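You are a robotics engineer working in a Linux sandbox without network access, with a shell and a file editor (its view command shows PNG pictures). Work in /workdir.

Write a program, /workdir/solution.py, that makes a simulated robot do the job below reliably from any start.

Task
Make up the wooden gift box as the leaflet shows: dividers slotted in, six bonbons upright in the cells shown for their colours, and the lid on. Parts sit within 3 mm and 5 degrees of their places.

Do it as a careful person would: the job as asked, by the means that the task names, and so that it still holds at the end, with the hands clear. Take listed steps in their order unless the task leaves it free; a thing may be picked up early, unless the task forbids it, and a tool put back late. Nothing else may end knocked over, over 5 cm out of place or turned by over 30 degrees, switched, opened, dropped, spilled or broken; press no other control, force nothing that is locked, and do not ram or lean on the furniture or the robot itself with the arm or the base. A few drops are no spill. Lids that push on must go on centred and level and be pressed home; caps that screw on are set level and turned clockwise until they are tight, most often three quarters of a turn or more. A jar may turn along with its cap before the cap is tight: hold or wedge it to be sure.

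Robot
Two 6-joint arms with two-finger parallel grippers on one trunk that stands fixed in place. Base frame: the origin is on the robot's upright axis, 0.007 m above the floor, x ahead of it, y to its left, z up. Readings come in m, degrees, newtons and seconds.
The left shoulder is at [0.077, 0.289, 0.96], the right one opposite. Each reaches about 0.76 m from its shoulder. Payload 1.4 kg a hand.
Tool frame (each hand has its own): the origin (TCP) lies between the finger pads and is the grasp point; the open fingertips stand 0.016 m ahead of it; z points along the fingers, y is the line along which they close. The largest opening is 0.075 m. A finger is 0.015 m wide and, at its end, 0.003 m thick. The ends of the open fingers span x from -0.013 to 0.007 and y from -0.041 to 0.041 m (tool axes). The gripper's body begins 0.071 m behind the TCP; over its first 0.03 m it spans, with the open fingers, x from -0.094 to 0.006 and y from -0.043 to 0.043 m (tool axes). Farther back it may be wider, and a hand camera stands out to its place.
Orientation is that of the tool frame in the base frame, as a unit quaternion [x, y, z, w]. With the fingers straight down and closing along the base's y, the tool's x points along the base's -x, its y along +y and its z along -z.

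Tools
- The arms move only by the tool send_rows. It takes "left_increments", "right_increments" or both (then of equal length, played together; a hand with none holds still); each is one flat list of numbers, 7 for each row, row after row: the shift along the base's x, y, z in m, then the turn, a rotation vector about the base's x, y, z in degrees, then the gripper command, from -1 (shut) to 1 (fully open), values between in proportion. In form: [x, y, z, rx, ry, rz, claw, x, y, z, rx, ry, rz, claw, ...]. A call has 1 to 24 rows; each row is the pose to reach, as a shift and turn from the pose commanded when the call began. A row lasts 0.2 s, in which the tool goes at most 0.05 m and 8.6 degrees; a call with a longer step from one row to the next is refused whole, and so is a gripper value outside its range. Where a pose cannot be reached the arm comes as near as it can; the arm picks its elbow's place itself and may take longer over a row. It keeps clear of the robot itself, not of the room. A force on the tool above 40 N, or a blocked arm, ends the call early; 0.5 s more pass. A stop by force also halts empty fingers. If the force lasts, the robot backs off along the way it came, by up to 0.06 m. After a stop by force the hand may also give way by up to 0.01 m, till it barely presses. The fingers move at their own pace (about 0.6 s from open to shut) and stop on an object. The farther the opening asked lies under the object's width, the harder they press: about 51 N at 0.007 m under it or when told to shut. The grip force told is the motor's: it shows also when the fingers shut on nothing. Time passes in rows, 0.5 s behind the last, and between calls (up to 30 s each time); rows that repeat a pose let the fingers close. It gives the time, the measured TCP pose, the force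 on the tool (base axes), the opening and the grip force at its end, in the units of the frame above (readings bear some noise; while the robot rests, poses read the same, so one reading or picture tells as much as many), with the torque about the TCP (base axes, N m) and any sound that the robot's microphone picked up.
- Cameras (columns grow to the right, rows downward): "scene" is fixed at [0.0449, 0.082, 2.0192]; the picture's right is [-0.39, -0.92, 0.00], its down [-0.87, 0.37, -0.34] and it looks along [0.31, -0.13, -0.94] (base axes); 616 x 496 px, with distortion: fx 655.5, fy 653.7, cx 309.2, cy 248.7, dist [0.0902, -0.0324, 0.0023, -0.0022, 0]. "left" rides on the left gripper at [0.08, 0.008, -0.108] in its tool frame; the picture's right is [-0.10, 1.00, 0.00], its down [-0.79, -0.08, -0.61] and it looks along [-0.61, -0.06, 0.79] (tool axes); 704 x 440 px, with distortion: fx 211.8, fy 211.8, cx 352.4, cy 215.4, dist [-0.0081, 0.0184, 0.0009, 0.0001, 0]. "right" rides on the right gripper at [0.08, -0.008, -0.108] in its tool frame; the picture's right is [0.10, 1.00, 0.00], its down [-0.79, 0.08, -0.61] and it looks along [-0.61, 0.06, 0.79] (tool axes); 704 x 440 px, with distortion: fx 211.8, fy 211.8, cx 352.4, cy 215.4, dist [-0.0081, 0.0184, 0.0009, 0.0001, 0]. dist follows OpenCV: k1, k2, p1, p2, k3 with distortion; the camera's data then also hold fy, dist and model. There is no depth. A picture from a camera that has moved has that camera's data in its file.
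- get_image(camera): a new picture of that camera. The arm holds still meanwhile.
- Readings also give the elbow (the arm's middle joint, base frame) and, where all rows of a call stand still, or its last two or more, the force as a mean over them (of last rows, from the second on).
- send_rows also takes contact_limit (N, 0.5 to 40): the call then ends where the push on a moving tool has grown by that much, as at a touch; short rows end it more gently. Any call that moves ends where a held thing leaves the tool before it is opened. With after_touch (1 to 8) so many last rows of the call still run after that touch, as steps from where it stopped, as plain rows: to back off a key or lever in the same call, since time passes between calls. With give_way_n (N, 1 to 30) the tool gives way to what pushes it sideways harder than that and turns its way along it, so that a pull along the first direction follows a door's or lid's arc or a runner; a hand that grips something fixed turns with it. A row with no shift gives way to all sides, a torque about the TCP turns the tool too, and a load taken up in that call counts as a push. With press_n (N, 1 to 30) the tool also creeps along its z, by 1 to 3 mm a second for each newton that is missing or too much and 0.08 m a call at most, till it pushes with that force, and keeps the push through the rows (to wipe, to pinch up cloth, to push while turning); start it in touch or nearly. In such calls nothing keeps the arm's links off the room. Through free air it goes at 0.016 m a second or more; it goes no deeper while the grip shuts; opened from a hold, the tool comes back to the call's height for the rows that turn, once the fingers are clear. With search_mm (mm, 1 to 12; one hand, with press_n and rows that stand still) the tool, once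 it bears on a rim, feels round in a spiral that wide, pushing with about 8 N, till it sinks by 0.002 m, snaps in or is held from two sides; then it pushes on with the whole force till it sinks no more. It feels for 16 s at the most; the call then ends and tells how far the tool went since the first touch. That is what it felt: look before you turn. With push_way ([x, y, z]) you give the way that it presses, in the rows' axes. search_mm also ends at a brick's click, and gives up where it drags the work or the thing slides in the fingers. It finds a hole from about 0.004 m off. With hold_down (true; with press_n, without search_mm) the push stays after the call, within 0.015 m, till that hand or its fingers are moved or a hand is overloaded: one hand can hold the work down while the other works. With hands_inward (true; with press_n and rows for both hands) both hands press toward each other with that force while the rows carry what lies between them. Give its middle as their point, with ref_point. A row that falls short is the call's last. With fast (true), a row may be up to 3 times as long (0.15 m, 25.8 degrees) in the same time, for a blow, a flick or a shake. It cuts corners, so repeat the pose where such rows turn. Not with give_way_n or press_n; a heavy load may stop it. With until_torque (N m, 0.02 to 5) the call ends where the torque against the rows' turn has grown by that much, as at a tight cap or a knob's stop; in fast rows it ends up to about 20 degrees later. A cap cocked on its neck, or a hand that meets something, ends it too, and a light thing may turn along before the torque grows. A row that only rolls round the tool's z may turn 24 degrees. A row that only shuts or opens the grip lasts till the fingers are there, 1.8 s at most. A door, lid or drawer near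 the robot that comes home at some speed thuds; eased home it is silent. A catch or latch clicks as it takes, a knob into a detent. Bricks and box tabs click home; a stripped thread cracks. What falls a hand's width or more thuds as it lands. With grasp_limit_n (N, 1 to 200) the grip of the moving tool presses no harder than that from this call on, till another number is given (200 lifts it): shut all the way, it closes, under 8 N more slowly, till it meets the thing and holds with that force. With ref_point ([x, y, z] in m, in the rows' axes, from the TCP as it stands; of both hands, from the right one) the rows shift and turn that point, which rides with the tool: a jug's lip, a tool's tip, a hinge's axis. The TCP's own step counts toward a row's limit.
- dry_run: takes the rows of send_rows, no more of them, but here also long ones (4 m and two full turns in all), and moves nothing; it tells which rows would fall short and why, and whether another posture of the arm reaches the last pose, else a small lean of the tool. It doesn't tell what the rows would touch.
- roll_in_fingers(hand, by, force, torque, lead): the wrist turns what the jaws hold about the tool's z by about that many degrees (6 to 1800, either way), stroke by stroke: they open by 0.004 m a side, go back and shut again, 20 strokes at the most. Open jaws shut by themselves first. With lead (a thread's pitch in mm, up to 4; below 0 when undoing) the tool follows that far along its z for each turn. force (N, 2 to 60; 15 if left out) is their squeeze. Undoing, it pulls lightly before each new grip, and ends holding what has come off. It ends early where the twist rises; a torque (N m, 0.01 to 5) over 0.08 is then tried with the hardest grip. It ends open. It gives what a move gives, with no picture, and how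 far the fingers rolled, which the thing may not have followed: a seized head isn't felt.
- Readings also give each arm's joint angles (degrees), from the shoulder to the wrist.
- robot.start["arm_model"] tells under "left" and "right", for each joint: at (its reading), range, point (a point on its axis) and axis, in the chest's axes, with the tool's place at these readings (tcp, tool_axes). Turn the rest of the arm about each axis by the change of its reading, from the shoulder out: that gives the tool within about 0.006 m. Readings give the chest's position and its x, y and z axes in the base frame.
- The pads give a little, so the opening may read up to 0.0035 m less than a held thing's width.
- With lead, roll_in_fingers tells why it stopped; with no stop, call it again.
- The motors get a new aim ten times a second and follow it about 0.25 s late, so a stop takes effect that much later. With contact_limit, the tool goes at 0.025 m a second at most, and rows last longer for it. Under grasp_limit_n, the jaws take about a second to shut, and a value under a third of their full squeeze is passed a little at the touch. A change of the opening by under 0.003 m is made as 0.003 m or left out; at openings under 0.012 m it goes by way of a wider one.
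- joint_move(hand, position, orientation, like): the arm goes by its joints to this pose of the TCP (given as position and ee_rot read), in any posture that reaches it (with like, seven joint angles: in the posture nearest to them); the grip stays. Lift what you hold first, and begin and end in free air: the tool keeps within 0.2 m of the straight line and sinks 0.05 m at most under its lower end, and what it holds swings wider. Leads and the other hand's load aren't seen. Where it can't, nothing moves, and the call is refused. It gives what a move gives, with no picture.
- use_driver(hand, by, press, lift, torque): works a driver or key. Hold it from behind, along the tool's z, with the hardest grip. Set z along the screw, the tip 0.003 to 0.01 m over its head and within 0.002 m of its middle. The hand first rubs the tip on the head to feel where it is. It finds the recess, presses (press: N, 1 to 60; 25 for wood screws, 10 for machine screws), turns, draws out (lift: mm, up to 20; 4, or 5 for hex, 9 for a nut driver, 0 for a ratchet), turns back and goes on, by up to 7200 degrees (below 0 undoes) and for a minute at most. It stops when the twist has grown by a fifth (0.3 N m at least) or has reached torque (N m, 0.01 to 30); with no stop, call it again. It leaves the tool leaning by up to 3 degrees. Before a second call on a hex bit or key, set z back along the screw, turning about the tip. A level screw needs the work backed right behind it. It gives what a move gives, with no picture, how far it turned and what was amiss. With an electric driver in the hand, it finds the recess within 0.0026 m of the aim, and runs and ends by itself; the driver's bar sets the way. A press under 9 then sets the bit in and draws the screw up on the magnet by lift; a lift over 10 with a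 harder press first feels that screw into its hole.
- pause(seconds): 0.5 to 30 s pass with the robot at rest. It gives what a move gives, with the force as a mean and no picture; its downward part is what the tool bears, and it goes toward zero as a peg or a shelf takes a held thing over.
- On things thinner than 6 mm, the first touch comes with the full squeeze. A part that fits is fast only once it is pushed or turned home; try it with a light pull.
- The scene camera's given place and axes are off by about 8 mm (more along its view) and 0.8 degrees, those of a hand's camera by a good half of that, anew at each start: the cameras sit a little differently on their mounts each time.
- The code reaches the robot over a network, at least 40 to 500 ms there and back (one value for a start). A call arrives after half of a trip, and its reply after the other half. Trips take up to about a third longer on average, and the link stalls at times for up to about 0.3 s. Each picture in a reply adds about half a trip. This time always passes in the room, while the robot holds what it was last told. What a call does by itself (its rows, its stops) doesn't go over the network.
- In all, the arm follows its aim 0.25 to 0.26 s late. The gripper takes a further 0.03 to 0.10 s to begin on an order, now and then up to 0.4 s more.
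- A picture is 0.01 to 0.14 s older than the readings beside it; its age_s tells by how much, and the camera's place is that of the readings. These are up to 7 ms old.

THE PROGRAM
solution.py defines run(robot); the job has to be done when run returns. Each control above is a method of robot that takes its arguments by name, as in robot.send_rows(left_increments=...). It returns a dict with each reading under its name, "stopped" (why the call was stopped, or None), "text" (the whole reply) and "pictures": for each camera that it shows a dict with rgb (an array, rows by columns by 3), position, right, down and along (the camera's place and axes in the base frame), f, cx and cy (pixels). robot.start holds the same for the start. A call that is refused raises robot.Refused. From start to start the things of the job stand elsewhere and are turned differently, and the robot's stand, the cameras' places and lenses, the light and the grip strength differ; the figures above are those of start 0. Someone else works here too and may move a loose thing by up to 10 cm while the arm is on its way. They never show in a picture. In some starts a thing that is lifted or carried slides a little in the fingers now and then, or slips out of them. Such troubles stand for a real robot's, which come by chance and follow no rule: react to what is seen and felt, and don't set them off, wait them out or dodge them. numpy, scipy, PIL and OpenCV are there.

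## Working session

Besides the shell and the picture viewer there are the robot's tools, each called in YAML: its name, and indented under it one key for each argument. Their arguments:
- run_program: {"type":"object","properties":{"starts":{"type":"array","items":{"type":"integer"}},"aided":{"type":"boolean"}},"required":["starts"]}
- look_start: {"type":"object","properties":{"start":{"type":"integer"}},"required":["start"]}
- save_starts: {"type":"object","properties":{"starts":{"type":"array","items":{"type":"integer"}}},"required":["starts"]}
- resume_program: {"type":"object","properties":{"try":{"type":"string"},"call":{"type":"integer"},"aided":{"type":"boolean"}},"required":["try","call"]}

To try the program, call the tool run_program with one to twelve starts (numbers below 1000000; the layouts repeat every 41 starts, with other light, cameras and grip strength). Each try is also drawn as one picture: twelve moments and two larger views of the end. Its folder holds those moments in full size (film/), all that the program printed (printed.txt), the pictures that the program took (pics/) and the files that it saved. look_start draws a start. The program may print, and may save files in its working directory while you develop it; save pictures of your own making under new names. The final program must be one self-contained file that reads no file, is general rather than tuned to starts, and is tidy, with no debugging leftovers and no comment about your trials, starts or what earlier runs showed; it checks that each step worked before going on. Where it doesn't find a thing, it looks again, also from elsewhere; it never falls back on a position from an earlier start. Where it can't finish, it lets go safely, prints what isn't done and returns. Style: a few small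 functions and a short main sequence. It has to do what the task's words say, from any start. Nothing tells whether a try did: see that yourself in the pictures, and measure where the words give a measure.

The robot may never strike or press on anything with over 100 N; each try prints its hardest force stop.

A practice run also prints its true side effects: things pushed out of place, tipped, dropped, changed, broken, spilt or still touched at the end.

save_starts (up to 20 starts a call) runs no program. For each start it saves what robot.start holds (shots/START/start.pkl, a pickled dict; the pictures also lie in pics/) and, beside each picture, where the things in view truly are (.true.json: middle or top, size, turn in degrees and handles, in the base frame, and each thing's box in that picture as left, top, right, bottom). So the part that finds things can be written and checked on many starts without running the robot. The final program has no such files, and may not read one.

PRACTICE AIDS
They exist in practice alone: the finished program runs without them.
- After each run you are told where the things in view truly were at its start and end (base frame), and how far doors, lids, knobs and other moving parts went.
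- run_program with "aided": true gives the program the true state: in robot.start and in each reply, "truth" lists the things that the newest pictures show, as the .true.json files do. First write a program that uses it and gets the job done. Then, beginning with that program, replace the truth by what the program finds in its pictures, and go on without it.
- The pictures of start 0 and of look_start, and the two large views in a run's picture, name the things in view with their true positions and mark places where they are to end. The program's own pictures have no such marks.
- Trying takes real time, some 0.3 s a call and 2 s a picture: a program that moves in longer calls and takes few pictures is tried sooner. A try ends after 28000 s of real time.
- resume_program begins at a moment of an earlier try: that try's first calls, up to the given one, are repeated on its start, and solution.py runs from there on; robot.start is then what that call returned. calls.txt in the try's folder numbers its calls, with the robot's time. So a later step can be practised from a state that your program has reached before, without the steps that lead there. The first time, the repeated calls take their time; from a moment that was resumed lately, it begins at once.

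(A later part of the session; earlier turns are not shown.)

run_program:
  starts: [299,300,301,302,303,304,305,306,307,308]
  aided: true

```text
start 299: the program ran to its end; ended at 1371 s after 547 calls; force stops 0; side effects: none; picture: runs/062_start299/film.png
truly, at the start (base frame, m): wooden gift box middle [0.452, 0.02, 0.751], turned -96.0 degrees; long divider middle [0.315, 0.223, 0.752], turned -14.0 degrees; short divider middle [0.306, 0.184, 0.752], turned -14.0 degrees; short divider middle [0.296, 0.145, 0.752], turned -14.0 degrees; brown bonbon middle [0.359, -0.117, 0.748], turned 70.0 degrees; purple bonbon middle [0.414, -0.136, 0.748], turned 70.0 degrees; green bonbon middle [0.394, -0.191, 0.748], turned 70.0 degrees; orange bonbon middle [0.468, -0.155, 0.748], turned 70.0 degrees; pink bonbon middle [0.449, -0.21, 0.748], turned 70.0 degrees; white bonbon middle [0.504, -0.229, 0.748], turned 70.0 degrees; gift box lid middle [0.555, 0.221, 0.746], turned 91.0 degrees; yellow bonbon middle [0.34, -0.171, 0.748], turned 70.0 degrees; slat rack middle [0.306, 0.184, 0.74], turned -104.0 degrees; bonbon dish middle [0.431, -0.173, 0.735], turned -110.0 degrees; blue bonbon middle [0.523, -0.175, 0.748], turned 70.0 degrees; gift box leaflet middle [0.744, -0.036, 0.864], turned -96.0 degrees
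truly, at the end (base frame, m): wooden gift box middle [0.437, 0.032, 0.751], turned -96.0 degrees; gift box lid middle [0.438, 0.032, 0.779], turned 84.0 degrees; slat rack middle [0.306, 0.185, 0.74], turned -103.0 degrees; yellow bonbon middle [0.34, -0.171, 0.748], turned 70.0 degrees; bonbon dish middle [0.431, -0.173, 0.735], turned -110.0 degrees; blue bonbon middle [0.523, -0.175, 0.748], turned 70.0 degrees; price rail middle [0.647, 0.551, 0.757], turned -4.0 degrees; cross brace middle [0.651, 0.597, 0.763], turned -4.0 degrees; header sign middle [0.654, 0.643, 0.776], turned -4.0 degrees
 pink bonbon 0.6, orange bonbon 1.6, white bonbon 0.8, purple bonbon 0.6, lid 0.4
END calls 547 pics 176 t 1371.4 cpu 89

start 300: the program ran to its end; ended at 984 s after 421 calls; force stops 0; side effects: none; picture: runs/062_start300/film.png
truly, at the start (base frame, m): wooden gift box middle [0.578, -0.117, 0.759], turned -161.0 degrees; long divider middle [0.501, 0.171, 0.76], turned -1.0 degrees; short divider middle [0.5, 0.131, 0.76], turned -1.0 degrees; short divider middle [0.499, 0.091, 0.76], turned -1.0 degrees; brown bonbon middle [0.389, -0.265, 0.755], turned 91.0 degrees; purple bonbon middle [0.447, -0.264, 0.755], turned 91.0 degrees; green bonbon middle [0.448, -0.322, 0.755], turned 91.0 degrees; orange bonbon middle [0.505, -0.263, 0.755], turned 91.0 degrees; pink bonbon middle [0.506, -0.321, 0.755], turned 91.0 degrees; white bonbon middle [0.564, -0.32, 0.755], turned 91.0 degrees; gift box lid middle [0.638, 0.058, 0.753], turned -100.0 degrees; yellow bonbon middle [0.39, -0.323, 0.755], turned 91.0 degrees; bonbon dish middle [0.477, -0.292, 0.743], turned -89.0 degrees; blue bonbon middle [0.563, -0.262, 0.755], turned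 91.0 degrees; slat rack middle [0.5, 0.131, 0.748], turned -91.0 degrees
truly, at the end (base frame, m): wooden gift box middle [0.459, -0.035, 0.759], turned -106.0 degrees; gift box lid middle [0.46, -0.034, 0.786], turned -106.0 degrees; yellow bonbon middle [0.39, -0.323, 0.755], turned 91.0 degrees; bonbon dish middle [0.477, -0.292, 0.743], turned -89.0 degrees; blue bonbon middle [0.563, -0.262, 0.755], turned 91.0 degrees; slat rack middle [0.499, 0.131, 0.748], turned -92.0 degrees
, pink bonbon 0.6, orange bonbon 0.6, white bonbon 0.6, purple bonbon 1.9, lid 0.5
END calls 421 pics 133 t 983.6 cpu 76

start 301: the program ran to its end; ended at 936 s after 392 calls; force stops 0; side effects: none; picture: runs/062_start301/film.png
truly, at the start (base frame, m): wooden gift box middle [0.461, 0.019, 0.754], turned -89.0 degrees; long divider middle [0.357, 0.256, 0.755], turned -34.0 degrees; short divider middle [0.335, 0.222, 0.755], turned -34.0 degrees; short divider middle [0.312, 0.189, 0.755], turned -34.0 degrees; brown bonbon middle [0.292, -0.132, 0.751], turned 81.0 degrees; purple bonbon middle [0.349, -0.141, 0.751], turned 81.0 degrees; green bonbon middle [0.34, -0.198, 0.751], turned 81.0 degrees; orange bonbon middle [0.406, -0.15, 0.751], turned 81.0 degrees; pink bonbon middle [0.397, -0.207, 0.751], turned 81.0 degrees; white bonbon middle [0.454, -0.217, 0.751], turned 81.0 degrees; gift box lid middle [0.525, 0.312, 0.748], turned 70.0 degrees; slat rack middle [0.335, 0.222, 0.743], turned -124.0 degrees; yellow bonbon middle [0.282, -0.189, 0.751], turned 81.0 degrees; bonbon dish middle [0.373, -0.174, 0.738], turned -99.0 degrees; blue bonbon middle [0.463, -0.159, 0.751], turned 81.0 degrees
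truly, at the end (base frame, m): wooden gift box middle [0.453, 0.029, 0.754], turned -88.0 degrees; gift box lid middle [0.452, 0.03, 0.782], turned -88.0 degrees; slat rack middle [0.335, 0.222, 0.743], turned -124.0 degrees; yellow bonbon middle [0.282, -0.189, 0.751], turned 81.0 degrees; bonbon dish middle [0.373, -0.174, 0.738], turned -99.0 degrees; blue bonbon middle [0.463, -0.159, 0.751], turned 81.0 degrees; price rail middle [0.654, 0.559, 0.76], turned -4.0 degrees
, pink bonbon 0.5, orange bonbon 1.1, white bonbon 0.2, purple bonbon 0.3, lid 0.2
END calls 392 pics 124 t 935.9 cpu 92

start 302: the program ran to its end; ended at 996 s after 414 calls; force stops 0; side effects: none; picture: runs/062_start302/film.png
truly, at the start (base frame, m): wooden gift box middle [0.451, 0.044, 0.765], turned 47.0 degrees; long divider middle [0.292, 0.233, 0.766], turned 32.0 degrees; short divider middle [0.314, 0.199, 0.766], turned 32.0 degrees; short divider middle [0.335, 0.165, 0.766], turned 32.0 degrees; brown bonbon middle [0.317, -0.152, 0.761], turned 98.0 degrees; purple bonbon middle [0.375, -0.145, 0.761], turned 98.0 degrees; green bonbon middle [0.382, -0.202, 0.761], turned 98.0 degrees; orange bonbon middle [0.432, -0.137, 0.761], turned 98.0 degrees; pink bonbon middle [0.44, -0.195, 0.761], turned 98.0 degrees; white bonbon middle [0.497, -0.187, 0.761], turned 98.0 degrees; gift box lid middle [0.508, 0.297, 0.759], turned -78.0 degrees; slat rack middle [0.314, 0.199, 0.754], turned -58.0 degrees; yellow bonbon middle [0.325, -0.21, 0.761], turned 98.0 degrees; blue bonbon middle [0.49, -0.129, 0.761], turned 98.0 degrees; bonbon dish middle [0.407, -0.17, 0.749], turned -82.0 degrees
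truly, at the end (base frame, m): wooden gift box middle [0.435, 0.045, 0.765], turned 46.0 degrees; gift box lid middle [0.435, 0.044, 0.793], turned 46.0 degrees; yellow bonbon middle [0.325, -0.21, 0.761], turned 98.0 degrees; slat rack middle [0.312, 0.202, 0.754], turned -58.0 degrees; bonbon dish middle [0.407, -0.17, 0.749], turned -82.0 degrees; price rail middle [0.582, 0.626, 0.771], turned 6.0 degrees; blue bonbon middle [0.49, -0.129, 0.761], turned 98.0 degrees; cross brace middle [0.577, 0.671, 0.777], turned 6.0 degrees; header sign middle [0.572, 0.717, 0.79], turned 6.0 degrees; board rack middle [0.572, 0.717, 0.757], turned -84.0 degrees
, pink bonbon 1.7, orange bonbon 0.9, white bonbon 2.0, purple bonbon 1.8, lid 1.4
END calls 414 pics 139 t 996.2 cpu 95

start 303: the program ran to its end; ended at 867 s after 367 calls; force stops 0; side effects: none; picture: runs/062_start303/film.png
truly, at the start (base frame, m): wooden gift box middle [0.322, 0.149, 0.752], turned -138.0 degrees; long divider middle [0.229, 0.348, 0.753], turned 16.0 degrees; short divider middle [0.239, 0.309, 0.753], turned 16.0 degrees; short divider middle [0.25, 0.271, 0.753], turned 16.0 degrees; brown bonbon middle [0.311, -0.008, 0.748], turned 98.0 degrees; purple bonbon middle [0.368, 0.0, 0.748], turned 98.0 degrees; green bonbon middle [0.376, -0.057, 0.748], turned 98.0 degrees; orange bonbon middle [0.426, 0.008, 0.748], turned 98.0 degrees; pink bonbon middle [0.433, -0.05, 0.748], turned 98.0 degrees; white bonbon middle [0.491, -0.042, 0.748], turned 98.0 degrees; gift box lid middle [0.485, 0.333, 0.746], turned -104.0 degrees; slat rack middle [0.239, 0.309, 0.741], turned -74.0 degrees; blue bonbon middle [0.483, 0.015, 0.748], turned 98.0 degrees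; bonbon dish middle [0.401, -0.025, 0.736], turned -82.0 degrees; yellow bonbon middle [0.318, -0.065, 0.748], turned 98.0 degrees; gift box leaflet middle [0.704, 0.177, 0.864], turned -86.0 degrees
truly, at the end (base frame, m): wooden gift box middle [0.31, 0.147, 0.752], turned -139.0 degrees; gift box lid middle [0.31, 0.146, 0.779], turned -139.0 degrees; slat rack middle [0.239, 0.311, 0.741], turned -74.0 degrees; yellow bonbon middle [0.318, -0.065, 0.748], turned 98.0 degrees; price rail middle [0.52, 0.728, 0.758], turned 5.0 degrees
, pink bonbon 0.6, orange bonbon 0.7, white bonbon 1.8, purple bonbon 1.0, lid 0.6
END calls 367 pics 121 t 866.5 cpu 80

start 304: the program ran to its end; ended at 849 s after 361 calls; force stops 0; side effects: none; picture: runs/062_start304/film.png
truly, at the start (base frame, m): wooden gift box middle [0.434, 0.018, 0.767], turned 86.0 degrees; long divider middle [0.403, 0.206, 0.768], turned -17.0 degrees; short divider middle [0.391, 0.168, 0.768], turned -17.0 degrees; short divider middle [0.379, 0.13, 0.768], turned -17.0 degrees; brown bonbon middle [0.451, -0.184, 0.764], turned 90.0 degrees; purple bonbon middle [0.509, -0.184, 0.764], turned 90.0 degrees; green bonbon middle [0.508, -0.242, 0.764], turned 90.0 degrees; orange bonbon middle [0.567, -0.184, 0.764], turned 90.0 degrees; pink bonbon middle [0.566, -0.242, 0.764], turned 90.0 degrees; white bonbon middle [0.624, -0.242, 0.764], turned 90.0 degrees; gift box lid middle [0.6, 0.214, 0.761], turned 174.0 degrees; yellow bonbon middle [0.45, -0.242, 0.764], turned 90.0 degrees; slat rack middle [0.391, 0.168, 0.756], turned -107.0 degrees; bonbon dish middle [0.537, -0.213, 0.751], turned -90.0 degrees
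truly, at the end (base frame, m): wooden gift box middle [0.424, 0.03, 0.767], turned 87.0 degrees; gift box lid middle [0.424, 0.03, 0.795], turned 86.0 degrees; yellow bonbon middle [0.45, -0.242, 0.764], turned 90.0 degrees; slat rack middle [0.391, 0.169, 0.756], turned -107.0 degrees; bonbon dish middle [0.537, -0.213, 0.751], turned -90.0 degrees; blue bonbon middle [0.625, -0.184, 0.764], turned 90.0 degrees
, pink bonbon 0.6, orange bonbon 2.0, white bonbon 1.3, purple bonbon 0.8, lid 0.4
END calls 361 pics 116 t 849.4 cpu 89

start 305: the program ran to its end; ended at 1138 s after 487 calls; force stops 0; side effects: none; picture: runs/062_start305/film.png
truly, at the start (base frame, m): wooden gift box middle [0.614, 0.002, 0.757], turned 139.0 degrees; long divider middle [0.415, 0.164, 0.758], turned -22.0 degrees; short divider middle [0.4, 0.127, 0.758], turned -22.0 degrees; short divider middle [0.385, 0.09, 0.758], turned -22.0 degrees; brown bonbon middle [0.44, -0.156, 0.753], turned 92.0 degrees; purple bonbon middle [0.498, -0.155, 0.753], turned 92.0 degrees; green bonbon middle [0.499, -0.213, 0.753], turned 92.0 degrees; orange bonbon middle [0.556, -0.153, 0.753], turned 92.0 degrees; pink bonbon middle [0.557, -0.211, 0.753], turned 92.0 degrees; white bonbon middle [0.615, -0.209, 0.753], turned 92.0 degrees; gift box lid middle [0.564, 0.214, 0.751], turned 71.0 degrees; slat rack middle [0.4, 0.127, 0.746], turned -112.0 degrees; yellow bonbon middle [0.441, -0.214, 0.753], turned 92.0 degrees; bonbon dish middle [0.528, -0.183, 0.741], turned -88.0 degrees; blue bonbon middle [0.614, -0.151, 0.753], turned 92.0 degrees
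truly, at the end (base frame, m): wooden gift box middle [0.438, -0.005, 0.757], turned -165.0 degrees; gift box lid middle [0.438, -0.006, 0.785], turned 15.0 degrees; yellow bonbon middle [0.441, -0.214, 0.753], turned 92.0 degrees; slat rack middle [0.401, 0.13, 0.746], turned -111.0 degrees; bonbon dish middle [0.528, -0.183, 0.741], turned -88.0 degrees; price rail middle [0.638, 0.6, 0.763], turned 6.0 degrees; blue bonbon middle [0.614, -0.151, 0.753], turned 92.0 degrees
pink bonbon 1.3, orange bonbon 0.7, white bonbon 0.3, purple bonbon 0.6, lid 0.5
END calls 487 pics 154 t 1138.0 cpu 103

start 306: the program ran to its end; ended at 1120 s after 491 calls; force stops 0; side effects: none; picture: runs/062_start306/film.png
truly, at the start (base frame, m): wooden gift box middle [0.491, 0.077, 0.767], turned 168.0 degrees; long divider middle [0.432, 0.345, 0.768], turned 16.0 degrees; short divider middle [0.443, 0.307, 0.768], turned 16.0 degrees; short divider middle [0.454, 0.268, 0.768], turned 16.0 degrees; brown bonbon middle [0.43, -0.052, 0.764], turned 89.0 degrees; purple bonbon middle [0.488, -0.053, 0.764], turned 89.0 degrees; green bonbon middle [0.487, -0.111, 0.764], turned 89.0 degrees; orange bonbon middle [0.546, -0.054, 0.764], turned 89.0 degrees; pink bonbon middle [0.545, -0.112, 0.764], turned 89.0 degrees; white bonbon middle [0.603, -0.114, 0.764], turned 89.0 degrees; gift box lid middle [0.603, 0.3, 0.762], turned -128.0 degrees; slat rack middle [0.443, 0.307, 0.756], turned -74.0 degrees; yellow bonbon middle [0.429, -0.11, 0.764], turned 89.0 degrees; bonbon dish middle [0.517, -0.083, 0.751], turned -91.0 degrees
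truly, at the end (base frame, m): wooden gift box middle [0.482, 0.089, 0.767], turned 167.0 degrees; gift box lid middle [0.482, 0.089, 0.795], turned 167.0 degrees; slat rack middle [0.443, 0.307, 0.756], turned -74.0 degrees; yellow bonbon middle [0.429, -0.11, 0.764], turned 89.0 degrees
 pink bonbon 0.3, orange bonbon 1.0, white bonbon 1.4, purple bonbon 0.5, lid 0.3
END calls 491 pics 164 t 1119.9 cpu 77

start 307: the program ran to its end; ended at 867 s after 355 calls; force stops 0; side effects: none; picture: runs/062_start307/film.png
truly, at the start (base frame, m): wooden gift box middle [0.475, 0.004, 0.768], turned 104.0 degrees; long divider middle [0.372, 0.235, 0.769], turned -3.0 degrees; short divider middle [0.37, 0.195, 0.769], turned -3.0 degrees; short divider middle [0.368, 0.155, 0.769], turned -3.0 degrees; brown bonbon middle [0.289, -0.163, 0.764], turned 98.0 degrees; purple bonbon middle [0.347, -0.155, 0.764], turned 98.0 degrees; green bonbon middle [0.355, -0.212, 0.764], turned 98.0 degrees; orange bonbon middle [0.404, -0.147, 0.764], turned 98.0 degrees; pink bonbon middle [0.412, -0.204, 0.764], turned 98.0 degrees; white bonbon middle [0.47, -0.196, 0.764], turned 98.0 degrees; gift box lid middle [0.512, 0.187, 0.762], turned -100.0 degrees; yellow bonbon middle [0.297, -0.22, 0.764], turned 98.0 degrees; bonbon dish middle [0.379, -0.18, 0.752], turned -82.0 degrees; slat rack middle [0.37, 0.195, 0.757], turned -93.0 degrees; blue bonbon middle [0.461, -0.139, 0.764], turned 98.0 degrees; gift box leaflet middle [0.738, 0.072, 0.881], turned -87.0 degrees
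truly, at the end (base frame, m): wooden gift box middle [0.464, 0.012, 0.768], turned 104.0 degrees; gift box lid middle [0.465, 0.012, 0.796], turned -76.0 degrees; yellow bonbon middle [0.297, -0.22, 0.764], turned 98.0 degrees; slat rack middle [0.37, 0.196, 0.757], turned -93.0 degrees; bonbon dish middle [0.379, -0.18, 0.752], turned -82.0 degrees; blue bonbon middle [0.461, -0.139, 0.764], turned 98.0 degrees; price rail middle [0.656, 0.547, 0.774], turned -4.0 degrees; cross brace middle [0.659, 0.593, 0.78], turned -4.0 degrees
, pink bonbon 0.6, orange bonbon 1.0, white bonbon 1.3, purple bonbon 1.1, lid 0.5
END calls 355 pics 115 t 866.9 cpu 91

start 308: the program ran to its end; ended at 1122 s after 517 calls; force stops 1, the hardest at 44 N; side effects: none; picture: runs/062_start308/film.png
truly, at the start (base frame, m): wooden gift box middle [0.372, 0.094, 0.752], turned 37.0 degrees; long divider middle [0.317, 0.327, 0.753], turned 3.0 degrees; short divider middle [0.319, 0.287, 0.753], turned 3.0 degrees; short divider middle [0.322, 0.247, 0.753], turned 3.0 degrees; brown bonbon middle [0.235, -0.054, 0.749], turned 90.0 degrees; purple bonbon middle [0.293, -0.055, 0.749], turned 90.0 degrees; green bonbon middle [0.292, -0.113, 0.749], turned 90.0 degrees; orange bonbon middle [0.351, -0.055, 0.749], turned 90.0 degrees; pink bonbon middle [0.35, -0.113, 0.749], turned 90.0 degrees; white bonbon middle [0.408, -0.113, 0.749], turned 90.0 degrees; gift box lid middle [0.5, 0.276, 0.747], turned -90.0 degrees; slat rack middle [0.319, 0.287, 0.741], turned -87.0 degrees; yellow bonbon middle [0.234, -0.112, 0.749], turned 90.0 degrees; bonbon dish middle [0.322, -0.084, 0.736], turned -90.0 degrees; blue bonbon middle [0.409, -0.055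, 0.749], turned 90.0 degrees; gift box leaflet middle [0.696, 0.056, 0.865], turned -83.0 degrees
truly, at the end (base frame, m): wooden gift box middle [0.359, 0.1, 0.752], turned 36.0 degrees; long divider middle [0.358, 0.099, 0.746], turned 36.0 degrees; short divider middle [0.341, 0.087, 0.747], turned -56.0 degrees; short divider middle [0.376, 0.113, 0.747], turned -53.0 degrees; brown bonbon middle [0.345, 0.117, 0.75], turned 110.0 degrees; purple bonbon middle [0.284, 0.181, 0.747], turned 133.0 degrees; green bonbon middle [0.381, 0.145, 0.75], turned 169.0 degrees; orange bonbon middle [0.408, 0.108, 0.75], turned 126.0 degrees; pink bonbon middle [0.309, 0.091, 0.75], turned 125.0 degrees; white bonbon middle [0.371, 0.081, 0.75], turned -50.0 degrees; gift box lid middle [0.5, 0.276, 0.747], turned -90.0 degrees; slat rack middle [0.32, 0.288, 0.741], turned -87.0 degrees; yellow bonbon middle [0.234, -0.112, 0.749], turned 90.0 degrees; bonbon dish middle [0.322, -0.084, 0.736], turned -90.0 degrees; blue bonbon middle [0.409, -0.055, 0.749], turned 90.0 degrees
onbon
Stopping, as a step went wrong too often. Not in place: purple bonbon, lid
END calls 517 pics 175 t 1121.6 cpu 118
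```

```bash
cd /workdir; dev/r 062; tail -60 runs/062_start308/out.txt | cut -c1-220
```

```text
062_start299 .....sh270 6.0/1.1; sh316 3.9/0.3; ....wh384 3.1/2.8; ...............li544 0.4/1.0
062_start300 CARRY box [ 567 -118 18] [450 -40 75]; ................li418 0.5/1.4
062_start301 ....!white is not where it was#236; .............li389 0.2/1.4
062_start302 gr157 2.3/1.7; .....wh324 2.0/2.4; .sh366 1.8/0.6 TILT3; ....wh384 2.0/2.4; .li412 1.4/1.0
062_start303 .....sh269 0.6/0.5 TILT5; ......sh322 0.6/0.6 TILT4; ......li365 0.6/1.1
062_start304 ...or235 2.1/2.2; .....or326 2.0/2.3; ..li358 0.4/0.0
062_start305 CARRY box [616 -10 137] [ 460 -20 -165]; gr160 2.7/2.7; ..br232 2.5/2.3; ................!lid is not where it was#450; !box is not where it was#464; li484 0.5/1.0
062_start306 .br178 2.1/1.1; pi211 2.5/2.7; ....!orange is not where it was#264; ...........pu407 2.2/1.7; ..br452 2.0/1.1; ....li489 0.3/0.0
062_start307 .......br309 1.5/2.8; ....li352 0.5/1.0
062_start308 .sh143 0.6/0.9 TILT3; .br175 2.4/2.5; .sh213 0.6/0.9 TILT3; ....wh309 2.2/2.0; .sh354 1.2/1.4 TILT4; sh357 0.3/1.4 TILT3; .....!left hand was stopped: stopped in row 14 (#390; CARRY tipped bonbon [ 342 5 -104] [ 304 184 -135]; #450reach; #452reach; #453reach; !hand does not come into line with tipped#454; #459reach; #461reach; #462reach; !hand does not come into line with tipped#463; #468reach; #470reach; #471reach; !hand does not come into line with tipped#472; #478reach; #480reach; #481reach; !hand does not come into line with tipped#482; #487reach; #489reach; #490reach; !hand does not come into line with tipped#491; #497reach; #499reach; #500reach; !hand does not come into line with tipped#501; !left hand was stopped: stopped in row 7 (l#506; #511reach; #513reach; #514reach; !hand does not come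 into line with tipped#515; Stopping, as a step went wrong too often. Not in place: purp
 PICK #456 tipped bonbon left at [301.6 185.2 731.8] tilt -38 yaw 38 to yaw -144 roll 0
   #459 TEXT ["left hand out of reach, approached as far as the arm can: row 3 (row 3: the arm would meet the robot's body; short by 0.003 m and 4.0 degrees)", "left joints allow a turn about the tool's z of: [0.0, -50.0
  #460 tipped bonbon [-6.5  6.4 47.9 -0.4 -7.1 -7.9] q 1.23 F [ 1 -1  0] z 3.2
   #461 TEXT ["left hand out of reach, approached as far as the arm can: row 2 (row 2: the arm would meet the robot's body; short by 0.007 m and 3.0 degrees)", "left joints allow a turn about the tool's z of: [0.0, -50.0
   #462 TEXT ["left hand out of reach, approached as far as the arm can: row 4 (row 4: the arm would meet the robot's body; short by 0.003 m and 1.0 degrees)", "left joints allow a turn about the tool's z of: [0.0, -50.0
  #463 tipped bonbon [-6.5  6.3 47.9 -0.4 -7.2 -7.8] q 1.23 F [ 1  0 -2] z 3.2
Trying again: the hand does not come into line with the tipped bonbon
 BACK #463
 SEEK #465 pu [300 183] ('ti', [301, 185, -140], '') 1.19 t88 ('T', [284, 181, 747], 88)
 PICK #465 tipped bonbon left at [301.3 185.7 731.8] tilt -38 yaw 40 to yaw -144 roll 0
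   #468 TEXT ["left hand out of reach, approached as far as the arm can: row 4 (row 4: the arm would meet the robot's body; short by 0.004 m and 5.0 degrees)", "left joints allow a turn about the tool's z of: [0.0, -50.0
  #469 tipped bonbon [-8.2  6.7 45.1 -0.7 -7.5 -7.4] q 1.23 F [0 1 0] z 4.2
   #470 TEXT ["left hand out of reach, approached as far as the arm can: row 2 (row 2: the arm would meet the robot's body; short by 0.006 m and 3.0 degrees)", "left joints allow a turn about the tool's z of: [0.0, -50.0
   #471 TEXT ["left hand out of reach, approached as far as the arm can: row 5 (row 5: the arm would meet the robot's body; short by 0.004 m and 1.0 degrees)", "left joints allow a turn about the tool's z of: [0.0, -50.0
  #472 tipped bonbon [-8.2  6.7 45.1 -0.7 -7.5 -7.4] q 1.23 F [0 0 0] z 4.2
Trying again: the hand does not come into line with the tipped bonbon
 BACK #472
 SEEK #475 pu [299 182] ('ti', [301, 185, -140], '') 1.19 t88 ('T', [284, 181, 747], 88)
 PICK #475 tipped bonbon left at [301.6 185.1 731.8] tilt -38 yaw 40 to yaw -144 roll 0
   #478 TEXT ["left hand out of reach, approached as far as the arm can: row 4 (row 4: the arm would meet the robot's body; short by 0.004 m and 5.0 degrees)", "left joints allow a turn about the tool's z of: [0.0, -50.0
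  #479 tipped bonbon [-10.5   6.1  44.6  -0.6  -7.1  -7.5] q 1.23 F [-2  1  0] z 5.6
   #480 TEXT ["left hand out of reach, approached as far as the arm can: row 2 (row 2: the arm would meet the robot's body; short by 0.007 m and 3.0 degrees)", "left joints allow a turn about the tool's z of: [0.0, -50.0
   #481 TEXT ["left hand out of reach, approached as far as the arm can: row 4 (row 4: the arm would meet the robot's body; short by 0.004 m and 1.0 degrees)", "left joints allow a turn about the tool's z of: [0.0, -50.0
  #482 tipped bonbon [-5.9  5.4 47.2 -0.5 -7.2 -7.5] q 1.23 F [0 1 0] z 3.2
Trying again: the hand does not come into line with the tipped bonbon
 BACK #482
 SEEK #484 pu [300 181] ('ti', [301, 185, -140], '') 1.20 t88 ('T', [284, 181, 747], 88)
 PICK #484 tipped bonbon left at [301.6 185.1 731.8] tilt -38 yaw 40 to yaw -144 roll 0
   #487 TEXT ["left hand out of reach, approached as far as the arm can: row 4 (row 4: the arm would meet the robot's body; short by 0.005 m and 5.0 degrees)", "left joints allow a turn about the tool's z of: [0.0, -50.0
  #488 tipped bonbon [-8.3  5.8 46.3 -0.7 -7.1 -7.4] q 1.23 F [1 2 0] z 3.2
   #489 TEXT ["left hand out of reach, approached as far as the arm can: row 2 (row 2: the arm would meet the robot's body; short by 0.006 m and 3.0 degrees)", "left joints allow a turn about the tool's z of: [0.0, -50.0
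   #490 TEXT ["left hand out of reach, approached as far as the arm can: row 4 (row 4: the arm would meet the robot's body; short by 0.004 m and 1.0 degrees)", "left joints allow a turn about the tool's z of: [0.0, -50.0
  #491 tipped bonbon [-11.6   6.1  43.9  -0.7  -7.1  -7.4] q 1.23 F [ 0  0 -1] z 5.6
Trying again: the hand does not come into line with the tipped bonbon
 BACK #491
 SEEK #494 pu [299 182] ('ti', [302, 184, -132], '') 1.20 t88 ('T', [284, 181, 747], 88)
 PICK #494 tipped bonbon left at [302.  184.8 732.8] tilt -38 yaw 48 to yaw -144 roll 0
   #497 TEXT ["left hand out of reach, approached as far as the arm can: row 5 (row 5: the arm would meet the robot's body; short by 0.002 m and 4.0 degrees)", "left joints allow a turn about the tool's z of: [0.0, -40.0
  #498 tipped bonbon [-5.4  5.1 47.3 -0.1 -5.4 -6.9] q 1.24 F [1 1 1] z 3.3
   #499 TEXT ["left hand out of reach, approached as far as the arm can: row 2 (row 2: the arm would meet the robot's body; short by 0.006 m and 2.0 degrees)", "left joints allow a turn about the tool's z of: [0.0, -40.0
   #500 TEXT ["left hand out of reach, approached as far as the arm can: row 5 (row 5: the arm would meet the robot's body; short by 0.004 m and 1.0 degrees)", "left joints allow a turn about the tool's z of: [0.0, -30.0
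  #501 tipped bonbon [-6.9  5.6 46.  -0.3 -5.4 -6.8] q 1.23 F [1 3 5] z 4.2
Trying again: the hand does not come into line with the tipped bonbon
 BACK #501
 SEEK #503 pu [299 181] ('ti', [301, 183, -132], '') 1.20 t88 ('T', [284, 181, 747], 88)
 PICK #503 tipped bonbon left at [302.  184.  732.8] tilt -38 yaw 48 to yaw -144 roll 0
   #506 TEXT ["left joints allow a turn about the tool's z of: [0.0, -30.0]", 'stops so far: 1, the hardest at 44 N', "stopped in row 7 (left hand): the force on the tool passed its limit at 44 N (the readings are from a
Trying again: the left hand was stopped: stopped in row 7 (left hand): the force on the tool passed its limit at 44 N (the readings are from after the stop) (hand on the robot's body); the commanded pose is now the measu
 BACK #506
 SEEK #508 pu [301 183] ('ti', [301, 185, -140], '') 1.20 t88 ('T', [284, 181, 747], 88)
 PICK #508 tipped bonbon left at [301.6 185.3 731.8] tilt -38 yaw 40 to yaw -144 roll 0
   #511 TEXT ["left hand out of reach, approached as far as the arm can: row 4 (row 4: the arm would meet the robot's body; short by 0.004 m and 5.0 degrees)", "left joints allow a turn about the tool's z of: [0.0, -50.0
  #512 tipped bonbon [-7.1  2.7 47.4 -1.3 -7.  -7.3] q 1.23 F [ 1  0 -1] z 3.2
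   #513 TEXT ["left hand out of reach, approached as far as the arm can: row 2 (row 2: the arm would meet the robot's body; short by 0.006 m and 3.0 degrees)", "left joints allow a turn about the tool's z of: [0.0, -50.0
   #514 TEXT ["left hand out of reach, approached as far as the arm can: row 4 (row 4: the arm would meet the robot's body; short by 0.004 m and 1.0 degrees)", "left joints allow a turn about the tool's z of: [0.0, -50.0
  #515 tipped bonbon [-10.4   2.6  45.1  -1.2  -6.9  -7.4] q 1.23 F [0 0 0] z 5.6
Trying again: the hand does not come into line with the tipped bonbon
 BACK #515
Stopping, as a step went wrong too often. Not in place: purple bonbon, lid
END calls 517 pics 175 t 1121.6 cpu 118
```

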